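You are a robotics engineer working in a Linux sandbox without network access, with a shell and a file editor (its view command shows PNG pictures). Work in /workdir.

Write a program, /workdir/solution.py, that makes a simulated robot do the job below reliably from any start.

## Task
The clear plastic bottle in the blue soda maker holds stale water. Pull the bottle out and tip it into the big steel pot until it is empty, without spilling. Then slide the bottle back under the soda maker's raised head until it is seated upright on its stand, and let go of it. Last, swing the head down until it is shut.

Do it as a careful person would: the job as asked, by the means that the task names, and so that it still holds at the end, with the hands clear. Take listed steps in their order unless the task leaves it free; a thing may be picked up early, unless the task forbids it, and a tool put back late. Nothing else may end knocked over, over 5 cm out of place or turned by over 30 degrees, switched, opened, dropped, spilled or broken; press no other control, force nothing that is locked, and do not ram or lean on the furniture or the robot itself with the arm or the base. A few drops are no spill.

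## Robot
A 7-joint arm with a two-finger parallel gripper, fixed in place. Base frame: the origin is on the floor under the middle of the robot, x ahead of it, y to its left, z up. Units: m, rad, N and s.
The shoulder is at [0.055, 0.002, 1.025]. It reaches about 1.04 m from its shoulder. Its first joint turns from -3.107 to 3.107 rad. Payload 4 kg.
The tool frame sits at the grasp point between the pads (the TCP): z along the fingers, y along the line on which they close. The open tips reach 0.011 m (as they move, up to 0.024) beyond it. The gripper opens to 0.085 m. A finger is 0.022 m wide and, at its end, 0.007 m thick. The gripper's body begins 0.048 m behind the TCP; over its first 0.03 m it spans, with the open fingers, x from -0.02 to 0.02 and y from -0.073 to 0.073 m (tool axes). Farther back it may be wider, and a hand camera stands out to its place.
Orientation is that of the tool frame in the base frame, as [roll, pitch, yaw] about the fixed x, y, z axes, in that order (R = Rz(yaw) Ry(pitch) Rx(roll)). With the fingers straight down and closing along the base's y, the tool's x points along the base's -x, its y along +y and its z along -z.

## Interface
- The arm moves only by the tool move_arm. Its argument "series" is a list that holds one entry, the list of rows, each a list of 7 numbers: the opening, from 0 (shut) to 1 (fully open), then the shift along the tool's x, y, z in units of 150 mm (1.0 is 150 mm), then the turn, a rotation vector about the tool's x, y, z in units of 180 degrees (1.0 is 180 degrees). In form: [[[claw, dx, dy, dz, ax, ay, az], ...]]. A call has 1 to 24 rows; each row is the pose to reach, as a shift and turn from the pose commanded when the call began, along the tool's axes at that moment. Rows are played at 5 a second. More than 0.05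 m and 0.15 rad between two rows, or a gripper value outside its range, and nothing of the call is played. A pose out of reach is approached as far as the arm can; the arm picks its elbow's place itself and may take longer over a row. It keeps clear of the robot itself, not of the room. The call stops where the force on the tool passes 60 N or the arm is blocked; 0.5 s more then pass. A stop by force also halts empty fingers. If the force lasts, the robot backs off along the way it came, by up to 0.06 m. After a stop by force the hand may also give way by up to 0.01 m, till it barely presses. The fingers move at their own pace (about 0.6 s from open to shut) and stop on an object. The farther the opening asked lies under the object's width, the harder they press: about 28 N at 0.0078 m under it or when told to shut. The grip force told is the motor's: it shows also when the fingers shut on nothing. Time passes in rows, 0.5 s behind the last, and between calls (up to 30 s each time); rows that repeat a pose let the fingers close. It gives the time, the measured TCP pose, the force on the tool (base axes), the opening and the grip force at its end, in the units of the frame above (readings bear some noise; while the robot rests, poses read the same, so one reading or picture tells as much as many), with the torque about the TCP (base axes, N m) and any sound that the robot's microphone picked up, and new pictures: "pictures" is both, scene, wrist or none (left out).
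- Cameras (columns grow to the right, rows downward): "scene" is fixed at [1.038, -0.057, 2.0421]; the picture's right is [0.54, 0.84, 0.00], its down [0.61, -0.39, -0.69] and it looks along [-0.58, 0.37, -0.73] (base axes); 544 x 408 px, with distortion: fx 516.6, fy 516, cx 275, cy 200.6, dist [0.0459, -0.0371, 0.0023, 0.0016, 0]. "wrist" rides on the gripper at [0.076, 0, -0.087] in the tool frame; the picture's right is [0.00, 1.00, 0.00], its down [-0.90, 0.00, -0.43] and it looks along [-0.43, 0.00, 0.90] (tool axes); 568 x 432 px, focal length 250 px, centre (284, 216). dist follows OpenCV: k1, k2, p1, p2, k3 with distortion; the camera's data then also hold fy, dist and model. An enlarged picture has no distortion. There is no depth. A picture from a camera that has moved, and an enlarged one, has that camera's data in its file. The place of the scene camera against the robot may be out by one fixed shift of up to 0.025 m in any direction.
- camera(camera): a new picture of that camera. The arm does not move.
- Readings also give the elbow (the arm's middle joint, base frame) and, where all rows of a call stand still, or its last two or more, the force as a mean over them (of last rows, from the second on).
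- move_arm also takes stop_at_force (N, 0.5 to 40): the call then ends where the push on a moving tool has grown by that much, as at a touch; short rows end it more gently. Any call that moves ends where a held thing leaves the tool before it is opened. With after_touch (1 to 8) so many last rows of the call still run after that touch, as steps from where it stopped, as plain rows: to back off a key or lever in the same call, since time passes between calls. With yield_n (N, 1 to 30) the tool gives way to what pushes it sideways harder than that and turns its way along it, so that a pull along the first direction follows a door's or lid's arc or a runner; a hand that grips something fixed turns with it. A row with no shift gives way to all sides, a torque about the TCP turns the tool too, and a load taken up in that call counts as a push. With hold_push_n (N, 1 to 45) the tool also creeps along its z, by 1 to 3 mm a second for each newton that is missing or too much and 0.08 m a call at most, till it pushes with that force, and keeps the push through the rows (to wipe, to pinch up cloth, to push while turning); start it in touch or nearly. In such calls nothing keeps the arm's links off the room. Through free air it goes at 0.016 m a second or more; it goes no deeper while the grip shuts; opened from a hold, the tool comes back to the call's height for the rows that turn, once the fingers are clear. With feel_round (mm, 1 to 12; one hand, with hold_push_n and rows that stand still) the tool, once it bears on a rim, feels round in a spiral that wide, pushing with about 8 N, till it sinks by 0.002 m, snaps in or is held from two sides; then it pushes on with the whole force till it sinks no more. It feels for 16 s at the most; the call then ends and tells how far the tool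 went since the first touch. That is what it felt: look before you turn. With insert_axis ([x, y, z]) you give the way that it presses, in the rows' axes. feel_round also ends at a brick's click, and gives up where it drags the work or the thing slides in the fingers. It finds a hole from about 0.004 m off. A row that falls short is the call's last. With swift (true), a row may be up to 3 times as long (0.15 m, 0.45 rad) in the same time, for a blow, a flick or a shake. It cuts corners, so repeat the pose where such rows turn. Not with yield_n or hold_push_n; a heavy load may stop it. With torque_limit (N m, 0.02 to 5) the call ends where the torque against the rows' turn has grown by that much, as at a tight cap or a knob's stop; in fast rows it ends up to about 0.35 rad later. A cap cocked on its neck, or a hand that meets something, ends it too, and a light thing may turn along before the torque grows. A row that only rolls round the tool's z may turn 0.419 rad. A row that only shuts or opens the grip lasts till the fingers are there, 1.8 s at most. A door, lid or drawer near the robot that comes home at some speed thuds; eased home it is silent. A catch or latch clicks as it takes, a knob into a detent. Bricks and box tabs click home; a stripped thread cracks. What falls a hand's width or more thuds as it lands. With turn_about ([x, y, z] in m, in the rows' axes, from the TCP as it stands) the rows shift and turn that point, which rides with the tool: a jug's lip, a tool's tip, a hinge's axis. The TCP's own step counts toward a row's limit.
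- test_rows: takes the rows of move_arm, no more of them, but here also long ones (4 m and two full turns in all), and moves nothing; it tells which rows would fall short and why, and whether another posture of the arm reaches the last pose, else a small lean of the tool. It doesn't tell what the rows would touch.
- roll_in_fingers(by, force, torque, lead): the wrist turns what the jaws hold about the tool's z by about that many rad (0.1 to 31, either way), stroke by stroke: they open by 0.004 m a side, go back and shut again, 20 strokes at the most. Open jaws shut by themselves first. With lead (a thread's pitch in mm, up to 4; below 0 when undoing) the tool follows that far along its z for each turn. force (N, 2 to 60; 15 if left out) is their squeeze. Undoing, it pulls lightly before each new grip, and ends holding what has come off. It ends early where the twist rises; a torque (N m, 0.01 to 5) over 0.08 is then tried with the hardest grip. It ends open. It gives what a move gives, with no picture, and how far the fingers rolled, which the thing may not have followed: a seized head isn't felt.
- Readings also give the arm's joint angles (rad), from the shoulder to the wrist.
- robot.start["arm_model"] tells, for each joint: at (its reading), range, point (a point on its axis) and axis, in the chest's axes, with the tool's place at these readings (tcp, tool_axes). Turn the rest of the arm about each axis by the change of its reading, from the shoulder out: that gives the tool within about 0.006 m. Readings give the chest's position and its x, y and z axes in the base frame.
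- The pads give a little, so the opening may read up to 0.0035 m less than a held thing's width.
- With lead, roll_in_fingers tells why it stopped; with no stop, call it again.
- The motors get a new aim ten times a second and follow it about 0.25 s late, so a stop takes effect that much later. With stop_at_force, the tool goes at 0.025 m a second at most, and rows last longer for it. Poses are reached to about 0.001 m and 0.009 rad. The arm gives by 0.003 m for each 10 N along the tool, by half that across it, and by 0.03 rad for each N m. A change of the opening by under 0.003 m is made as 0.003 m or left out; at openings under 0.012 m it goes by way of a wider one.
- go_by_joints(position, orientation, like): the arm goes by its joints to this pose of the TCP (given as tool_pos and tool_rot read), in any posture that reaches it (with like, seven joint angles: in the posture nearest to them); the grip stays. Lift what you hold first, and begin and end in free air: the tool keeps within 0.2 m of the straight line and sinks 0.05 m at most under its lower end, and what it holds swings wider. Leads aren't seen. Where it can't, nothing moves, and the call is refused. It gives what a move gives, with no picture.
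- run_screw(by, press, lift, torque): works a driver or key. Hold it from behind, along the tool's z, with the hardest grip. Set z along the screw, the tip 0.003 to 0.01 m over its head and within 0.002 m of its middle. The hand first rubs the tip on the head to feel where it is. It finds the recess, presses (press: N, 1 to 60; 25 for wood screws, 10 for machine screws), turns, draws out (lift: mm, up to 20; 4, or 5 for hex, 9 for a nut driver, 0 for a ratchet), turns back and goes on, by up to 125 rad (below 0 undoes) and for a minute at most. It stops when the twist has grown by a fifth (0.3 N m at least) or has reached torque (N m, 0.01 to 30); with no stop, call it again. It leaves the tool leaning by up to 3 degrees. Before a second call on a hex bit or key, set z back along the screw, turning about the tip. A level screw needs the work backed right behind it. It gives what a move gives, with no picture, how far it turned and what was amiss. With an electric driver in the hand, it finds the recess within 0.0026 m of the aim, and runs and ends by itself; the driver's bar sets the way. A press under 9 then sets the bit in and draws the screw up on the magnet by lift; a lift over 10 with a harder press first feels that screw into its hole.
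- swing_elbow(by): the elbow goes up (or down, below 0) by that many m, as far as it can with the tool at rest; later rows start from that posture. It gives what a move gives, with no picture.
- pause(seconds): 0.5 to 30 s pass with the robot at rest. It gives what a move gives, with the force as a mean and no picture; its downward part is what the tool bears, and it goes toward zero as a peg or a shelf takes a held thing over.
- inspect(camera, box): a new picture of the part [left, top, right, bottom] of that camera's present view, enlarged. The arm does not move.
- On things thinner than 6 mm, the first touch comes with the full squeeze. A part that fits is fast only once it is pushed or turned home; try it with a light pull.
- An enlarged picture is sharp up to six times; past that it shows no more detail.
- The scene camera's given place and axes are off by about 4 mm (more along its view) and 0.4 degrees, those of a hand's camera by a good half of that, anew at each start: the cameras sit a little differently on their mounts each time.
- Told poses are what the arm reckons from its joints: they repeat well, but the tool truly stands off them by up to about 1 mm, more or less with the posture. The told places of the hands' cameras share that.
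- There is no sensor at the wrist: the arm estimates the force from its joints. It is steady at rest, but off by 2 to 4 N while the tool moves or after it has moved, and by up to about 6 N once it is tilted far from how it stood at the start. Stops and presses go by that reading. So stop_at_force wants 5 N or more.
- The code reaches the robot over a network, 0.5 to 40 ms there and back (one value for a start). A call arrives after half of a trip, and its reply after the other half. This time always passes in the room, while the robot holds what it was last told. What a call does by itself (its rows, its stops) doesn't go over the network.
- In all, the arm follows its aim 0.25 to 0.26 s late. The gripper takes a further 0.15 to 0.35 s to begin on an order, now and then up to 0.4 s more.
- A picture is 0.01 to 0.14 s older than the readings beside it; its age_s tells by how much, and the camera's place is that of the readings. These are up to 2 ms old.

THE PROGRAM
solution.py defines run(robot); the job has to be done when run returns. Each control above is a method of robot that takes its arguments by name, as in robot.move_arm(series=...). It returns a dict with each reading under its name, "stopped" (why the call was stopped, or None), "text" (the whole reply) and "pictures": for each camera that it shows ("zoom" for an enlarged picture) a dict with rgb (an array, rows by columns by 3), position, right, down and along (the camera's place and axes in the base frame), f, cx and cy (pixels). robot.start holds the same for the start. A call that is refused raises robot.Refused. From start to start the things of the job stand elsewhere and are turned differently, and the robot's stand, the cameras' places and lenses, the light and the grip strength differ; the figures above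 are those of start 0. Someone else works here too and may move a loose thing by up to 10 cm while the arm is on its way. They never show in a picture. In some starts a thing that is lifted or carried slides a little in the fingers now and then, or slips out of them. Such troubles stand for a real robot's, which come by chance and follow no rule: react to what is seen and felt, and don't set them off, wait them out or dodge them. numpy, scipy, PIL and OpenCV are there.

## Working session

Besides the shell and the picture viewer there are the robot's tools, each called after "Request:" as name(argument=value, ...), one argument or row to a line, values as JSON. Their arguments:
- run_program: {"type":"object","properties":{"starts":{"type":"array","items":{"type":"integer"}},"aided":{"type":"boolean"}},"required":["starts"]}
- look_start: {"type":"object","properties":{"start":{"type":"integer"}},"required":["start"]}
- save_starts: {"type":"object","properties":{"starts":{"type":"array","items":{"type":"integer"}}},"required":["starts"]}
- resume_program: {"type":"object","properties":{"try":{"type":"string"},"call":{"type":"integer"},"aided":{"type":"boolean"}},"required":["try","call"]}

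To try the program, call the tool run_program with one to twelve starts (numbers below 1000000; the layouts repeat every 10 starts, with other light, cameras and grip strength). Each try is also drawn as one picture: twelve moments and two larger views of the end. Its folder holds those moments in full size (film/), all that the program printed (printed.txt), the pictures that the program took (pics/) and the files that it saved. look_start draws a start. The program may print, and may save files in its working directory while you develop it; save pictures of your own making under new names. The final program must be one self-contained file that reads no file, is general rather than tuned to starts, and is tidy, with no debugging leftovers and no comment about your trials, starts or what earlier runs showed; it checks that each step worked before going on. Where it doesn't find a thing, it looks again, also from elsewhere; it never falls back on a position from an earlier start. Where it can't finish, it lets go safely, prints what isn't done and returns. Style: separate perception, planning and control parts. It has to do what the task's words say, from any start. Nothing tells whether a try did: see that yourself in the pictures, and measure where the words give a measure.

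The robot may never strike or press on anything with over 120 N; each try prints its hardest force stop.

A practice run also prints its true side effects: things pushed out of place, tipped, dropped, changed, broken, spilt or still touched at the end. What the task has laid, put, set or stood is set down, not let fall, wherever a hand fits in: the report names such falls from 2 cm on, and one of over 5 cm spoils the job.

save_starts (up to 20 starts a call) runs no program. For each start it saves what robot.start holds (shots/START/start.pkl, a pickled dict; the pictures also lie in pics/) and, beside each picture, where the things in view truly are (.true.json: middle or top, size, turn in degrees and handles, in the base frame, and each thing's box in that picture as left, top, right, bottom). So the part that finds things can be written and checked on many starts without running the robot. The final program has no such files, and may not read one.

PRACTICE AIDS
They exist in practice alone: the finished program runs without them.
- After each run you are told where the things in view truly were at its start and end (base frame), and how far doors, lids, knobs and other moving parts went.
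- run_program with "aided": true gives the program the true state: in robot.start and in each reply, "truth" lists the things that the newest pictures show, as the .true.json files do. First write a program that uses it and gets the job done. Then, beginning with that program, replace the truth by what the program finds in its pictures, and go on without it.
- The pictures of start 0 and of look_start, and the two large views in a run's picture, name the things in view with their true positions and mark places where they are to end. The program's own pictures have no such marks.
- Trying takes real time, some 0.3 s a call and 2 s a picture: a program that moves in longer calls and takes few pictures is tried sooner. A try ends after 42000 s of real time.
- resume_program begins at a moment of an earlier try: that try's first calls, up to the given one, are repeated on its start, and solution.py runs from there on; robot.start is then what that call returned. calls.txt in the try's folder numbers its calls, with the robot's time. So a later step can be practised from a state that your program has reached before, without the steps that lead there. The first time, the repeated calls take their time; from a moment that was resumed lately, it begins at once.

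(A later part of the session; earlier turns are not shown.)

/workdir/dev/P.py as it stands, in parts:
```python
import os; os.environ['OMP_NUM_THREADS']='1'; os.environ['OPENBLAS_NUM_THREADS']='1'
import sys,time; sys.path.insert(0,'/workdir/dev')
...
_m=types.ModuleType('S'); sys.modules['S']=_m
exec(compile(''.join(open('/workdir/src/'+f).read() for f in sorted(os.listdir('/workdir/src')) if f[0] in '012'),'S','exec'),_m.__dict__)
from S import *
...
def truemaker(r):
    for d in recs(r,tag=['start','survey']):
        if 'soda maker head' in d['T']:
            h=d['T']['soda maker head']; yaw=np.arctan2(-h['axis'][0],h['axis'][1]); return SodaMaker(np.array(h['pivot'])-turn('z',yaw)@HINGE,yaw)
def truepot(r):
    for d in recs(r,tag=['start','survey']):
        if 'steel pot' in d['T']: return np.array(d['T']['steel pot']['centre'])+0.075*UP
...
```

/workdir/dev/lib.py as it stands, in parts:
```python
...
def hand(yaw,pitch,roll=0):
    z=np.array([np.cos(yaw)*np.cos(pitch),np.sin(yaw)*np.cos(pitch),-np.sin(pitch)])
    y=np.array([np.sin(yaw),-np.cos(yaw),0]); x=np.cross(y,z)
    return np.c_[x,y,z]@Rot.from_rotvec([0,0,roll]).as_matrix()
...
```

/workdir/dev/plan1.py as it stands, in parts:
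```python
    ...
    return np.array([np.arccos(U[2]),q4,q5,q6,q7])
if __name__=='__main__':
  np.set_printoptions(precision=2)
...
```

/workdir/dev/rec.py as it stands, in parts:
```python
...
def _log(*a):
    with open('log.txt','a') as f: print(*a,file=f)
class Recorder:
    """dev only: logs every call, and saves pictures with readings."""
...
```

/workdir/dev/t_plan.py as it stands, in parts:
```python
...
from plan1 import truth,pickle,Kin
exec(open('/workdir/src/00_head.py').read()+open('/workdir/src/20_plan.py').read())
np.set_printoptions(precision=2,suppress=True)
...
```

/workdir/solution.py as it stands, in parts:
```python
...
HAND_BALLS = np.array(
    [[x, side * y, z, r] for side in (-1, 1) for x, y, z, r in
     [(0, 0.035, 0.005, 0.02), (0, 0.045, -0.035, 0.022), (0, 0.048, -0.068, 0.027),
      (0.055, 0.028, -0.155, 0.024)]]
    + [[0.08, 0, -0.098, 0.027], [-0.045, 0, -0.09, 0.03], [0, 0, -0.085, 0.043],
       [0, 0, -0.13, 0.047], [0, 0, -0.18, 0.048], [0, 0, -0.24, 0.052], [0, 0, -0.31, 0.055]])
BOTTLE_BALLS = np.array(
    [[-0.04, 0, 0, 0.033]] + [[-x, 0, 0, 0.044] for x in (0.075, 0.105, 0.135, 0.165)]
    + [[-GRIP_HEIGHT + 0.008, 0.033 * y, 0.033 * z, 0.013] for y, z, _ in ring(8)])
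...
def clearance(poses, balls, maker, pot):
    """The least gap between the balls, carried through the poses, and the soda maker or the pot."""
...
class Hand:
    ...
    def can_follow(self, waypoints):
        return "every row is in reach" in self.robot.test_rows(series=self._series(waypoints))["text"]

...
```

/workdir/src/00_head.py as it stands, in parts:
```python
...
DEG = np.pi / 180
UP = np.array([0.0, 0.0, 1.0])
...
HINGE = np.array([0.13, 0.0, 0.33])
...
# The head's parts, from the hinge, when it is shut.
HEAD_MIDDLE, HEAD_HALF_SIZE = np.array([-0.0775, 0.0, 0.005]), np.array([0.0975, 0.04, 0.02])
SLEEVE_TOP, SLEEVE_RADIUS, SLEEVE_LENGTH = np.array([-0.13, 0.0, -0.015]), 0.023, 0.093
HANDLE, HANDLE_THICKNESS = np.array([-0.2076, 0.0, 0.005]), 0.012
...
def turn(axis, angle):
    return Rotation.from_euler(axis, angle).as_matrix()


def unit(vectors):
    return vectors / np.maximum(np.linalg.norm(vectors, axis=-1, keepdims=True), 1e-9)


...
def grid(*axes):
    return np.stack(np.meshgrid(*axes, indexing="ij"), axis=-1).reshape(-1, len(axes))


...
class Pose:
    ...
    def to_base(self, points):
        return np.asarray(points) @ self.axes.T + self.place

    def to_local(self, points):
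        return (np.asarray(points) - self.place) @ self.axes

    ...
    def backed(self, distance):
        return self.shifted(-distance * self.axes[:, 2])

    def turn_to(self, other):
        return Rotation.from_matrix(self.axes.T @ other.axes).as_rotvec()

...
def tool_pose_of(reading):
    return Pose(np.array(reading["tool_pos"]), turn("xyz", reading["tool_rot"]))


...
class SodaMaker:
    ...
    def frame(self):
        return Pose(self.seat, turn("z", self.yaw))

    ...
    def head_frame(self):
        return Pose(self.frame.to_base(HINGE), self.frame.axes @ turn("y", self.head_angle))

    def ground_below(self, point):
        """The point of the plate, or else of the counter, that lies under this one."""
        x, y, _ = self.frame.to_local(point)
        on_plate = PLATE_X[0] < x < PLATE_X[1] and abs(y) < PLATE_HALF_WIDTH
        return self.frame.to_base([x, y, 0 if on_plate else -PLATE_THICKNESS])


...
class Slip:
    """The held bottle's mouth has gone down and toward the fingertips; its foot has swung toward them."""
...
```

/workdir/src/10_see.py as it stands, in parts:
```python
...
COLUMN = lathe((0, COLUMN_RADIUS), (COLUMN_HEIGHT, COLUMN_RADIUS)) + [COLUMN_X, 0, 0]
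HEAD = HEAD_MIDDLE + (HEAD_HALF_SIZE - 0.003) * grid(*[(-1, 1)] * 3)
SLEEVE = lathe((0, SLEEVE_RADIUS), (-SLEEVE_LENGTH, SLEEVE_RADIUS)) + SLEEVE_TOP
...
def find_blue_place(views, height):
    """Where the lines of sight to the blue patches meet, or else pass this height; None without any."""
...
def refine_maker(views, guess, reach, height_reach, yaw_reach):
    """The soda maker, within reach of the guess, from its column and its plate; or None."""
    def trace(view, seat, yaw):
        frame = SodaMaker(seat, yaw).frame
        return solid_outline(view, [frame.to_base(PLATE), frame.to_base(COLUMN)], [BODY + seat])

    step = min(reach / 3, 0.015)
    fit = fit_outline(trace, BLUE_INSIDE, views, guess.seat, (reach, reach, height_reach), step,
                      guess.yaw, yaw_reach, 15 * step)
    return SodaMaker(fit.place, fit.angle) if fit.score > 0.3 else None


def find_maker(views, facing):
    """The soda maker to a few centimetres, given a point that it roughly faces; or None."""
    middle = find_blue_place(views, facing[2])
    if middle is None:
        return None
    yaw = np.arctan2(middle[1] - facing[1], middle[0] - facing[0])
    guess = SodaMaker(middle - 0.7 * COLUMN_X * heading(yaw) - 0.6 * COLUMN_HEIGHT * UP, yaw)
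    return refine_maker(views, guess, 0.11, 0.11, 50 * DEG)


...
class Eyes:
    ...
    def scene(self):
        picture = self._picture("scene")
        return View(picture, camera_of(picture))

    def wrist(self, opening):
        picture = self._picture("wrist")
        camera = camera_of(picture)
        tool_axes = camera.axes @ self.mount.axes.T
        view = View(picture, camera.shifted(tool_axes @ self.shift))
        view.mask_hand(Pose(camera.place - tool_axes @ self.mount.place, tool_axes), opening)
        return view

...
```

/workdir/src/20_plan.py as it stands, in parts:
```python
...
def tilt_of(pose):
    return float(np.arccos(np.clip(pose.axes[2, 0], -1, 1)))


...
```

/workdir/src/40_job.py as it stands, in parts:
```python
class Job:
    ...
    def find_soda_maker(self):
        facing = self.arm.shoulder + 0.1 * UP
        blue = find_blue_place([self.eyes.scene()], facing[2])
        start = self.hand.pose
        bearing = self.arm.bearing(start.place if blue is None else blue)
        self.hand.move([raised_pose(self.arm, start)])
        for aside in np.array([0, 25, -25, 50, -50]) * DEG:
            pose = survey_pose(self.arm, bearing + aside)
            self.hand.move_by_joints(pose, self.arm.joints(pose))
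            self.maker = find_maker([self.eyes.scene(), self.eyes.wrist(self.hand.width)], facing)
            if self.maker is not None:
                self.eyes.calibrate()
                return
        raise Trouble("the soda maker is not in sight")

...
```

```bash
cd /workdir; python - <<'EOF'
s=open('src/00_head.py').read()
s=s.replace("HEAD_MIDDLE, HEAD_HALF_SIZE = np.array([-0.0775, 0.0, 0.005]), np.array([0.0975, 0.04, 0.02])","HEAD_MIDDLE, HEAD_HALF_SIZE, HEAD_ROUNDING = np.array([-0.084, 0.0, 0.005]), np.array([0.0955, 0.038, 0.018]), 0.0075")
open('src/00_head.py','w').write(s)
s=open('src/10_see.py').read()
s=s.replace("HEAD = HEAD_MIDDLE + (HEAD_HALF_SIZE - 0.003) * grid(*[(-1, 1)] * 3)","""HEAD = np.vstack([HEAD_MIDDLE + corner * (HEAD_HALF_SIZE - HEAD_ROUNDING) + HEAD_ROUNDING * unit(grid(*[(-1, 0, 1)] * 3))
                  for corner in grid(*[(-1, 1)] * 3)])""")
s=s.replace('''def find_maker(views, facing):
    """The soda maker to a few centimetres, given a point that it roughly faces; or None."""
    middle = find_blue_place(views, facing[2])''','''def find_maker(scene, wrist, facing):
    """The soda maker to about two centimetres, given a point that it roughly faces; or None."""
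    middle = find_blue_place([scene, wrist], facing[2])''')
s=s.replace("    return refine_maker(views, guess, 0.11, 0.11, 50 * DEG)","    rough = refine_maker([scene, wrist], guess, 0.11, 0.11, 50 * DEG)\n    return rough and refine_maker([wrist], rough, 0.03, 0.08, 10 * DEG)")
s=s.replace("if fit.score > 0.3 else None\n\n\ndef find_maker","if fit.score > 0.27 else None\n\n\ndef find_maker")
open('src/10_see.py','w').write(s)
s=open('src/40_job.py').read()
s=s.replace("find_maker([self.eyes.scene(), self.eyes.wrist(self.hand.width)], facing)","find_maker(self.eyes.scene(), self.eyes.wrist(self.hand.width), facing)")
open('src/40_job.py','w').write(s)
EOF
cat > dev/wrap.py <<'EOF'
import sys as _sys
_fit=fit_outline
def fit_outline(*a,**k):
    f=_fit(*a,**k); _log('   FIT',_sys._getframe(1).f_code.co_name,np.round(f.place,4).tolist(),round(f.angle/DEG,1),round(f.score,2)); return f
_run=run
def run(robot):
    robot=Recorder(robot)
    for name in [n for n in vars(Job) if callable(getattr(Job,n)) and n[0]!='_' and n not in('look_from','first_in_reach','undone')]:
        def mk(name,f):
            def g(*a,**k):
                old=robot.tag; robot.tag=name.replace('_','-')
                try: return f(*a,**k)
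                finally: robot.tag=old
            return g
        setattr(Job,name,mk(name,getattr(Job,name)))
    _run(robot)
EOF
cat > dev/build.sh <<'EOF'
#!/bin/sh
cd /workdir
if [ "$1" = final ]; then cat src/[0-9]*.py > solution.py; else cat src/[0-9]*.py dev/rec.py dev/wrap.py > solution.py; fi
python -m pyflakes solution.py 2>/dev/null; wc solution.py
EOF
chmod +x dev/build.sh; dev/build.sh final
cat > dev/mock.py <<'EOF'
"""flow test: kinematic robot, perception replaced by the mock's state"""
import os; os.environ['OPENBLAS_NUM_THREADS']='1'
import sys,types,pickle,time,numpy as np
from P import truemaker,truepot
M=types.ModuleType('M'); sys.modules['M']=M
exec(compile(''.join(open('/workdir/src/'+f).read() for f in sorted(os.listdir('/workdir/src'))),'/workdir/solution.py','exec'),M.__dict__)
from M import *
class Rob:
    class Refused(Exception): pass
    def __init__(s,run,event):
        s.start=pickle.load(open('/workdir/shots/%s/start.pkl'%run[9:],'rb')); s.p=tool_pose_of(s.start); m=truemaker(run); s.m=SodaMaker(m.seat,m.yaw); s.pot=truepot(run)
        s.foot=m.seat.copy(); s.water=.03; s.head=50*DEG; s.w=.085; s.held=None; s.slip=Slip(); s.event=event; s.n=0; s.t=0; s.pics=0; s.gap=1
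    def rep(s,stopped=None): return dict(tool_pos=s.p.place,tool_rot=Rotation.from_matrix(s.p.axes).as_euler('xyz'),gripper_width=s.w,stopped=stopped)
    def camera(s,camera): s.pics+=1; return s.start
    def pause(s,seconds): s.t+=seconds; return s.rep()
    def test_rows(s,series): assert len(series[0])<=24; return dict(text='every row is in reach')
    def go_by_joints(s,position,orientation,like): s.p=Pose(np.array(position),turn('xyz',orientation)); return s.rep()
    def move_arm(s,series,stop_at_force=None):
        s.n+=1; p0=s.p; s.t+=.5
        for r in series[0]:
            q=Pose(p0.to_base(np.array(r[1:4])*.15),p0.axes@Rotation.from_rotvec(np.array(r[4:])*np.pi).as_matrix()); s.t+=.2
            assert np.linalg.norm(q.place-s.p.place)<=.05 and np.linalg.norm(s.p.turn_to(q))<=.15 and 0<=r[0]<=1
            s.p=q
            if r[0]>0:
                if s.held=='b': s.foot=s.m.ground_below(q.backed(-s.slip.ahead-.2*s.slip.pivot).place); s.slip=Slip(); print('   released at',(s.m.frame.to_local(q.place)*1e3).round())
                s.held=None; s.w=r[0]*.085
            elif s.w>.03 and s.held is None:
                s.held='b' if np.linalg.norm(q.place-s.foot-.208*UP)<.01 else 'h' if np.linalg.norm(q.place-replace(s.m,head_angle=s.head).head_frame.to_base(HANDLE))<.015 else None
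                s.w={'b':.038,'h':.01,None:0}[s.held]
            if s.held=='b':
                s.gap=min(s.gap,clearance([q],np.vstack([HAND_BALLS,BOTTLE_BALLS]),s.m,s.pot))
                if tilt_of(q)>110*DEG and s.water: s.water=0; print('   poured',(np.linalg.norm((q.place-s.pot)[:2])*1e3).round())
            if s.held=='h': d=s.m.frame.to_local(q.backed(-.009).place)-HINGE; s.head=max(0,np.arctan2(d[2],-d[0])-.024)
            if s.event and s.event(s):
                s.event=None
                if s.w==0: return s.rep('left')
        return s.rep()
def patch(R):
    near=lambda p,n,r:p.copy() if np.abs(p-n)[:2].max()<=r else None
    M.find_blue_place=lambda *a:R.m.seat; M.find_maker=M.refine_maker=lambda *a:R.m; M.find_camera_shift=lambda *a:np.zeros(3)
    M.find_pot=lambda v,n,r:near(R.pot,n,r); M.find_bottle=lambda v,n,r,h:near(R.foot,n,r); M.find_water=lambda *a:R.water
    M.find_slip=lambda *a:R.slip; M.find_head_angle=lambda *a:R.head
    M.View=lambda *a:types.SimpleNamespace(mask_hand=lambda *a:None)
def ev(cond,**st):
    def f(s):
        if cond(s):
            for k,v in st.items(): setattr(s,k,v(s) if callable(v) else v)
            return True
    return f
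H=lambda s:s.p.place[2]-1.123 if s.held=='b' else -1
EV=dict(none=None,slip_lift=ev(lambda s:H(s)>.01,slip=Slip(.013)),slip_high=ev(lambda s:H(s)>.1,slip=Slip(.013,0,.2)),slip_pour=ev(lambda s:not s.water,slip=Slip(.005,-.01,.1)),
  lost=ev(lambda s:H(s)>.03,held=None,w=0),lost_far=ev(lambda s:not s.water,held=None,w=0,foot=np.zeros(3)),
  pot_early=ev(lambda s:s.n==4,pot=lambda s:s.pot+s.m.frame.axes@[0,.1,0]),pot_late=ev(lambda s:H(s)>.1 and tilt_of(s.p)>.3,pot=lambda s:s.pot+s.m.frame.axes@[0,-.1,0]),
  pot_gone=ev(lambda s:H(s)>.1,pot=lambda s:s.pot+s.m.frame.axes@[0,-1,0]),bottle_moved=ev(lambda s:s.n==4,foot=lambda s:s.m.frame.to_base([-.03,.1,-.015])))
if __name__=='__main__':
  for run in sys.argv[1].split(','):
    for name in sys.argv[2:] or EV:
        print('==',run,name); R=Rob(run,EV[name]); patch(R); t=time.time(); M.run(R); print('   calls',R.n,'pics',R.pics,'t %.0f'%R.t,'cpu %.1f'%(time.time()-t),'gap %.3f'%R.gap)
EOF
cd dev; python mock.py 005_start0
```

```text
  967  4539 42504 solution.py
== 005_start0 none
   poured 35.0
   released at [  0.   0. 201.]
Done.
   calls 34 pics 22 t 84 cpu 1.0 gap 0.022
== 005_start0 slip_lift
The bottle has slipped in the fingers.
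   released at [  0.   0. 201.]
   poured 35.0
   released at [  0.   0. 201.]
Done.
   calls 45 pics 29 t 101 cpu 1.3 gap 0.022
== 005_start0 slip_high
The bottle has slipped in the fingers.
   released at [  0.   0. 201.]
Looking again: no clear way is in reach.
Looking again: no clear way is in reach.
Looking again: no clear way is in reach.
Looking again: no clear way is in reach.
Looking again: no clear way is in reach.
Looking again: no clear way is in reach.
Looking again: no clear way is in reach.
Giving up: the bottle did not end up empty on its seat.
Not done: emptying the bottle, seating it, shutting the head.
   calls 55 pics 38 t 95 cpu 2.7 gap 0.024
== 005_start0 slip_pour
   poured 35.0
   released at [ -0.   0. 201.]
   released at [  0.   0. 201.]
Done.
   calls 44 pics 28 t 99 cpu 1.3 gap 0.017
== 005_start0 lost
Looking again: the arm was stopped (left).
   poured 35.0
   released at [  0.   0. 201.]
Done.
   calls 45 pics 29 t 102 cpu 1.3 gap 0.022
== 005_start0 lost_far
   poured 35.0
Looking again: the bottle has left the fingers.
Giving up: the standing bottle and the pot are not both in sight.
Not done: emptying the bottle, seating it, shutting the head.
   calls 28 pics 22 t 66 cpu 0.9 gap 0.024
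== 005_start0 pot_early
The pot has been moved.
   poured 35.0
   released at [  0.   0. 201.]
Done.
   calls 36 pics 25 t 87 cpu 1.2 gap 0.022
== 005_start0 pot_late
The pot is not where it was.
   poured 35.0
   released at [  0.   0. 201.]
Done.
   calls 38 pics 25 t 96 cpu 1.2 gap 0.022
== 005_start0 pot_gone
   released at [  0.  -0. 201.]
Looking again: the pot is not under the bottle.
Giving up: the standing bottle and the pot are not both in sight.
Not done: emptying the bottle, seating it, shutting the head.
   calls 28 pics 23 t 62 cpu 0.9 gap 0.024
== 005_start0 bottle_moved
Looking again: the bottle does not stand where it was.
   poured 35.0
   released at [  0.  -0. 201.]
Done.
   calls 41 pics 27 t 97 cpu 1.3 gap 0.022/workdir/solution.py:668: UserWarning: Gimbal lock detected. Setting third angle to zero since it is not possible to uniquely determine all angles.
  self.reading = self.robot.move_arm(series=self._series(poses[first:first + self.MAX_ROWS]), **options)
/workdir/solution.py:693: UserWarning: Gimbal lock detected. Setting third angle to zero since it is not possible to uniquely determine all angles.
  self.reading = self.robot.move_arm(series=self._series([self.pose] * 2))
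```

```bash
cd /workdir; dev/build.sh dev
```

```text
 1009  4719 44992 solution.py
```

Request:
run_program(
  starts=[18,10,21,22],
  aided=false,
)

```text
start 18: the program ran to its end; ended at 100 s after 61 calls; force stops 0; side effects: none; picture: runs/007_start18/film.png
truly, at the start (base frame, m): soda bottle middle [0.632, -0.18, 1.025], turned -45.0 degrees; steel pot middle [0.441, -0.031, 0.975], turned -45.0 degrees; soda maker stand top [0.632, -0.18, 0.915], turned -45.0 degrees; soda maker head middle [0.676, -0.223, 1.313], turned to 49.8 degrees (shut 0.0, open 50.0); soda maker middle [0.662, -0.21, 1.065], turned -135.0 degrees; blender speed dial middle [0.451, -0.337, 0.985], turned to 0.0 degrees (shut 0.0, open 120.0); jug rinser star middle [0.311, -0.24, 0.923], slid to -0.0 (shut 0.0, open 0.007); blender jug middle [0.499, -0.421, 1.153], turned -135.0 degrees; blender lid middle [0.516, -0.403, 1.262], turned -135.0 degrees; soda maker gas button middle [0.68, -0.227, 1.362], slid to -0.0 (shut 0.0, open 0.003); orange half middle [0.636, 0.113, 0.926]; lemon half middle [0.707, 0.042, 0.923]; blender middle [0.516, -0.403, 0.975], turned -135.0 degrees; citrus board middle [0.672, 0.078, 0.906], turned -135.0 degrees; water glass middle [0.795, -0.017, 0.94], turned -45.0 degrees; bean dispenser lever middle [0.86, -0.153, 1.271], turned to -0.0 degrees (shut 0.0, open 40.0)
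truly, at the end (base frame, m): soda bottle middle [0.631, -0.177, 1.025], turned -39.0 degrees; steel pot middle [0.441, -0.031, 0.975], turned -45.0 degrees; soda maker stand top [0.632, -0.18, 0.915], turned -45.0 degrees; soda maker head middle [0.656, -0.203, 1.237], turned to -0.0 degrees (shut 0.0, open 50.0); soda maker gas button middle [0.632, -0.18, 1.273], slid to -0.0 (shut 0.0, open 0.003); blender lid middle [0.516, -0.403, 1.262], turned -135.0 degrees; bean dispenser lever middle [0.86, -0.153, 1.271], turned to -0.0 degrees (shut 0.0, open 40.0); soda maker middle [0.662, -0.21, 1.065], turned -135.0 degrees; blender jug middle [0.499, -0.421, 1.153], turned -135.0 degrees; blender drive middle [0.516, -0.403, 1.046], turned to -0.0 degrees (shut 0.0, open 180.0); blender speed dial middle [0.451, -0.337, 0.985], turned to 0.0 degrees (shut 0.0, open 120.0); orange half middle [0.636, 0.113, 0.926]
truly, parts that move: soda maker head turns from 0 (shut) to 50 (open) degrees: 49.8 at the start, -0 to 49.9 on the way, -0 at the end; blender speed dial turns from 0 (shut) to 120 (open) degrees: 0 at the start, 0 to 0 on the way, 0 at the end; jug rinser star slides from 0 (shut) to 7 (open) mm: -0 at the start, -0 to -0 on the way, -0 at the end; soda maker gas button slides from 0 (shut) to 3 (open) mm: -0 at the start, -0 to -0 on the way, -0 at the end; bean dispenser lever turns from 0 (shut) to 40 (open) degrees: -0 at the start, -0 to -0 on the way, -0 at the end; blender drive turns from 0 (shut) to 180 (open) degrees: -0 at the start, -0 to -0 on the way, -0 at the end; citrus press lever turns from 0 (shut) to 70 (open) degrees: 70 at the start, 70 to 70 on the way, 70 at the end
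Done.

start 10: the program ran to its end; ended at 125 s after 80 calls; force stops 0; side effects: none; picture: runs/007_start10/film.png
truly, at the start (base frame, m): soda bottle middle [0.661, 0.407, 1.025], turned 45.0 degrees; steel pot middle [0.495, 0.156, 0.975], turned 57.0 degrees; soda maker stand top [0.661, 0.407, 0.915], turned 45.0 degrees; soda maker head middle [0.705, 0.45, 1.313], turned to 49.8 degrees (shut 0.0, open 50.0); jug rinser star middle [0.665, 0.028, 0.923], slid to -0.0 (shut 0.0, open 0.007); orange half middle [0.311, 0.354, 0.926]; blender speed dial middle [0.762, 0.168, 0.985], turned to 0.0 degrees (shut 0.0, open 120.0)
truly, at the end (base frame, m): soda bottle middle [0.659, 0.408, 1.025], turned 44.0 degrees; steel pot middle [0.495, 0.156, 0.975], turned 56.0 degrees; soda maker stand top [0.659, 0.407, 0.915], turned 44.0 degrees; soda maker head middle [0.683, 0.431, 1.237], turned to -0.0 degrees (shut 0.0, open 50.0); soda maker gas button middle [0.659, 0.407, 1.273], slid to -0.0 (shut 0.0, open 0.003); bean dispenser lever middle [0.577, 0.577, 1.271], turned to -0.0 degrees (shut 0.0, open 40.0); blender lid middle [0.827, 0.233, 1.262], turned -45.0 degrees; blender jug middle [0.845, 0.216, 1.153], turned -45.0 degrees; soda maker middle [0.69, 0.437, 1.065], turned -46.0 degrees; blender speed dial middle [0.762, 0.168, 0.985], turned to 0.0 degrees (shut 0.0, open 120.0); citrus press lever middle [0.31, 0.663, 1.287], turned to 70.0 degrees (shut 0.0, open 70.0)
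truly, parts that move: soda maker head turns from 0 (shut) to 50 (open) degrees: 49.8 at the start, -0 to 49.8 on the way, -0 at the end; jug rinser star slides from 0 (shut) to 7 (open) mm: -0 at the start, -0 to -0 on the way, -0 at the end; blender speed dial turns from 0 (shut) to 120 (open) degrees: 0 at the start, 0 to 0 on the way, 0 at the end; soda maker gas button slides from 0 (shut) to 3 (open) mm: -0 at the start, -0 to -0 on the way, -0 at the end; bean dispenser lever turns from 0 (shut) to 40 (open) degrees: -0 at the start, -0 to -0 on the way, -0 at the end; blender drive turns from 0 (shut) to 180 (open) degrees: -0 at the start, -0 to -0 on the way, -0 at the end; citrus press lever turns from 0 (shut) to 70 (open) degrees: 70 at the start, 70 to 70 on the way, 70 at the end
Done.

start 21: the program ran to its end; ended at 104 s after 62 calls; force stops 0; side effects: none; picture: runs/007_start21/film.png
truly, at the start (base frame, m): soda bottle middle [0.621, 0.17, 1.025], turned 0.0 degrees; steel pot middle [0.381, 0.14, 0.975], turned 0.0 degrees; soda maker stand top [0.621, 0.17, 0.915], turned 0.0 degrees; soda maker head middle [0.683, 0.17, 1.313], turned to 49.8 degrees (shut 0.0, open 50.0); blender speed dial middle [0.607, -0.07, 0.985], turned to 0.0 degrees (shut 0.0, open 120.0); blender jug middle [0.7, -0.095, 1.153], turned -90.0 degrees; jug rinser star middle [0.44, -0.1, 0.923], slid to -0.0 (shut 0.0, open 0.007); blender lid middle [0.7, -0.07, 1.262], turned -90.0 degrees; blender middle [0.7, -0.07, 0.975], turned -90.0 degrees; soda maker middle [0.664, 0.17, 1.065], turned -90.0 degrees; contact grill lid middle [0.646, -0.47, 1.076], turned to -0.0 degrees (shut 0.0, open 80.0); soda maker gas button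 middle [0.689, 0.17, 1.362], slid to -0.0 (shut 0.0, open 0.003)
truly, at the end (base frame, m): soda bottle middle [0.623, 0.17, 1.025], turned -4.0 degrees; steel pot middle [0.381, 0.14, 0.975], turned 0.0 degrees; soda maker head middle [0.655, 0.17, 1.237], turned to -0.0 degrees (shut 0.0, open 50.0); soda maker gas button middle [0.621, 0.17, 1.273], slid to -0.0 (shut 0.0, open 0.003); blender lid middle [0.7, -0.07, 1.262], turned -90.0 degrees; bean dispenser lever middle [0.766, 0.35, 1.271], turned to -0.0 degrees (shut 0.0, open 40.0); soda maker middle [0.663, 0.17, 1.065], turned -90.0 degrees; blender jug middle [0.7, -0.095, 1.153], turned -90.0 degrees; blender drive middle [0.7, -0.07, 1.046], turned to -0.0 degrees (shut 0.0, open 180.0); blender speed dial middle [0.607, -0.07, 0.985], turned to 0.0 degrees (shut 0.0, open 120.0)
truly, parts that move: soda maker head turns from 0 (shut) to 50 (open) degrees: 49.8 at the start, -0 to 49.8 on the way, -0 at the end; blender speed dial turns from 0 (shut) to 120 (open) degrees: 0 at the start, 0 to 0 on the way, 0 at the end; jug rinser star slides from 0 (shut) to 7 (open) mm: -0 at the start, -0 to -0 on the way, -0 at the end; contact grill lid turns from 0 (shut) to 80 (open) degrees: -0 at the start, -0 to -0 on the way, -0 at the end; soda maker gas button slides from 0 (shut) to 3 (open) mm: -0 at the start, -0 to -0 on the way, -0 at the end; blender drive turns from 0 (shut) to 180 (open) degrees: -0 at the start, -0 to -0 on the way, -0 at the end; bean dispenser lever turns from 0 (shut) to 40 (open) degrees: -0 at the start, -0 to -0 on the way, -0 at the end
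Done.

start 22: the program ran to its end; ended at 120 s after 79 calls; force stops 0; side effects: none; picture: runs/007_start22/film.png
truly, at the start (base frame, m): soda bottle middle [0.62, 0.086, 1.025], turned 0.0 degrees; steel pot middle [0.345, 0.044, 0.975], turned 168.0 degrees; soda maker stand top [0.62, 0.086, 0.915], turned 0.0 degrees; soda maker head middle [0.682, 0.086, 1.313], turned to 49.8 degrees (shut 0.0, open 50.0); jug rinser star middle [0.39, -0.15, 0.923], slid to -0.0 (shut 0.0, open 0.007); blender speed dial middle [0.557, -0.12, 0.985], turned to 0.0 degrees (shut 0.0, open 120.0); blender jug middle [0.65, -0.145, 1.153], turned -90.0 degrees; blender drive middle [0.65, -0.12, 1.046], turned to -0.0 degrees (shut 0.0, open 180.0); blender lid middle [0.65, -0.12, 1.262], turned -90.0 degrees; orange half middle [0.37, 0.33, 0.926]; soda maker middle [0.663, 0.086, 1.065], turned -90.0 degrees; blender middle [0.65, -0.12, 0.975], turned -90.0 degrees; lemon half middle [0.47, 0.33, 0.923]; citrus board middle [0.42, 0.33, 0.906], turned -90.0 degrees; soda maker gas button middle [0.688, 0.086, 1.362], slid to -0.0 (shut 0.0, open 0.003); water glass middle [0.62, 0.316, 0.94], turned 0.0 degrees
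truly, at the end (base frame, m): soda bottle middle [0.621, 0.086, 1.025], turned 15.0 degrees; steel pot middle [0.345, 0.044, 0.975], turned 168.0 degrees; soda maker stand top [0.62, 0.086, 0.915], turned 0.0 degrees; soda maker head middle [0.654, 0.086, 1.237], turned to -0.0 degrees (shut 0.0, open 50.0); soda maker gas button middle [0.62, 0.086, 1.273], slid to -0.0 (shut 0.0, open 0.003); blender lid middle [0.65, -0.12, 1.262], turned -90.0 degrees; bean dispenser lever middle [0.716, 0.3, 1.271], turned to -0.0 degrees (shut 0.0, open 40.0); blender jug middle [0.65, -0.145, 1.153], turned -90.0 degrees; soda maker middle [0.662, 0.086, 1.065], turned -90.0 degrees; blender drive middle [0.65, -0.12, 1.046], turned to -0.0 degrees (shut 0.0, open 180.0); blender speed dial middle [0.557, -0.12, 0.985], turned to 0.0 degrees (shut 0.0, open 120.0); blender middle [0.65, -0.12, 0.975], turned -90.0 degrees
truly, parts that move: soda maker head turns from 0 (shut) to 50 (open) degrees: 49.8 at the start, -0 to 49.9 on the way, -0 at the end; jug rinser star slides from 0 (shut) to 7 (open) mm: -0 at the start, -0 to -0 on the way, -0 at the end; blender speed dial turns from 0 (shut) to 120 (open) degrees: 0 at the start, 0 to 0 on the way, 0 at the end; blender drive turns from 0 (shut) to 180 (open) degrees: -0 at the start, -0 to -0 on the way, -0 at the end; soda maker gas button slides from 0 (shut) to 3 (open) mm: -0 at the start, -0 to -0 on the way, -0 at the end; bean dispenser lever turns from 0 (shut) to 40 (open) degrees: -0 at the start, -0 to -0 on the way, -0 at the end; citrus press lever turns from 0 (shut) to 70 (open) degrees: 70 at the start, 70 to 70 on the way, 70 at the end
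Done.
```

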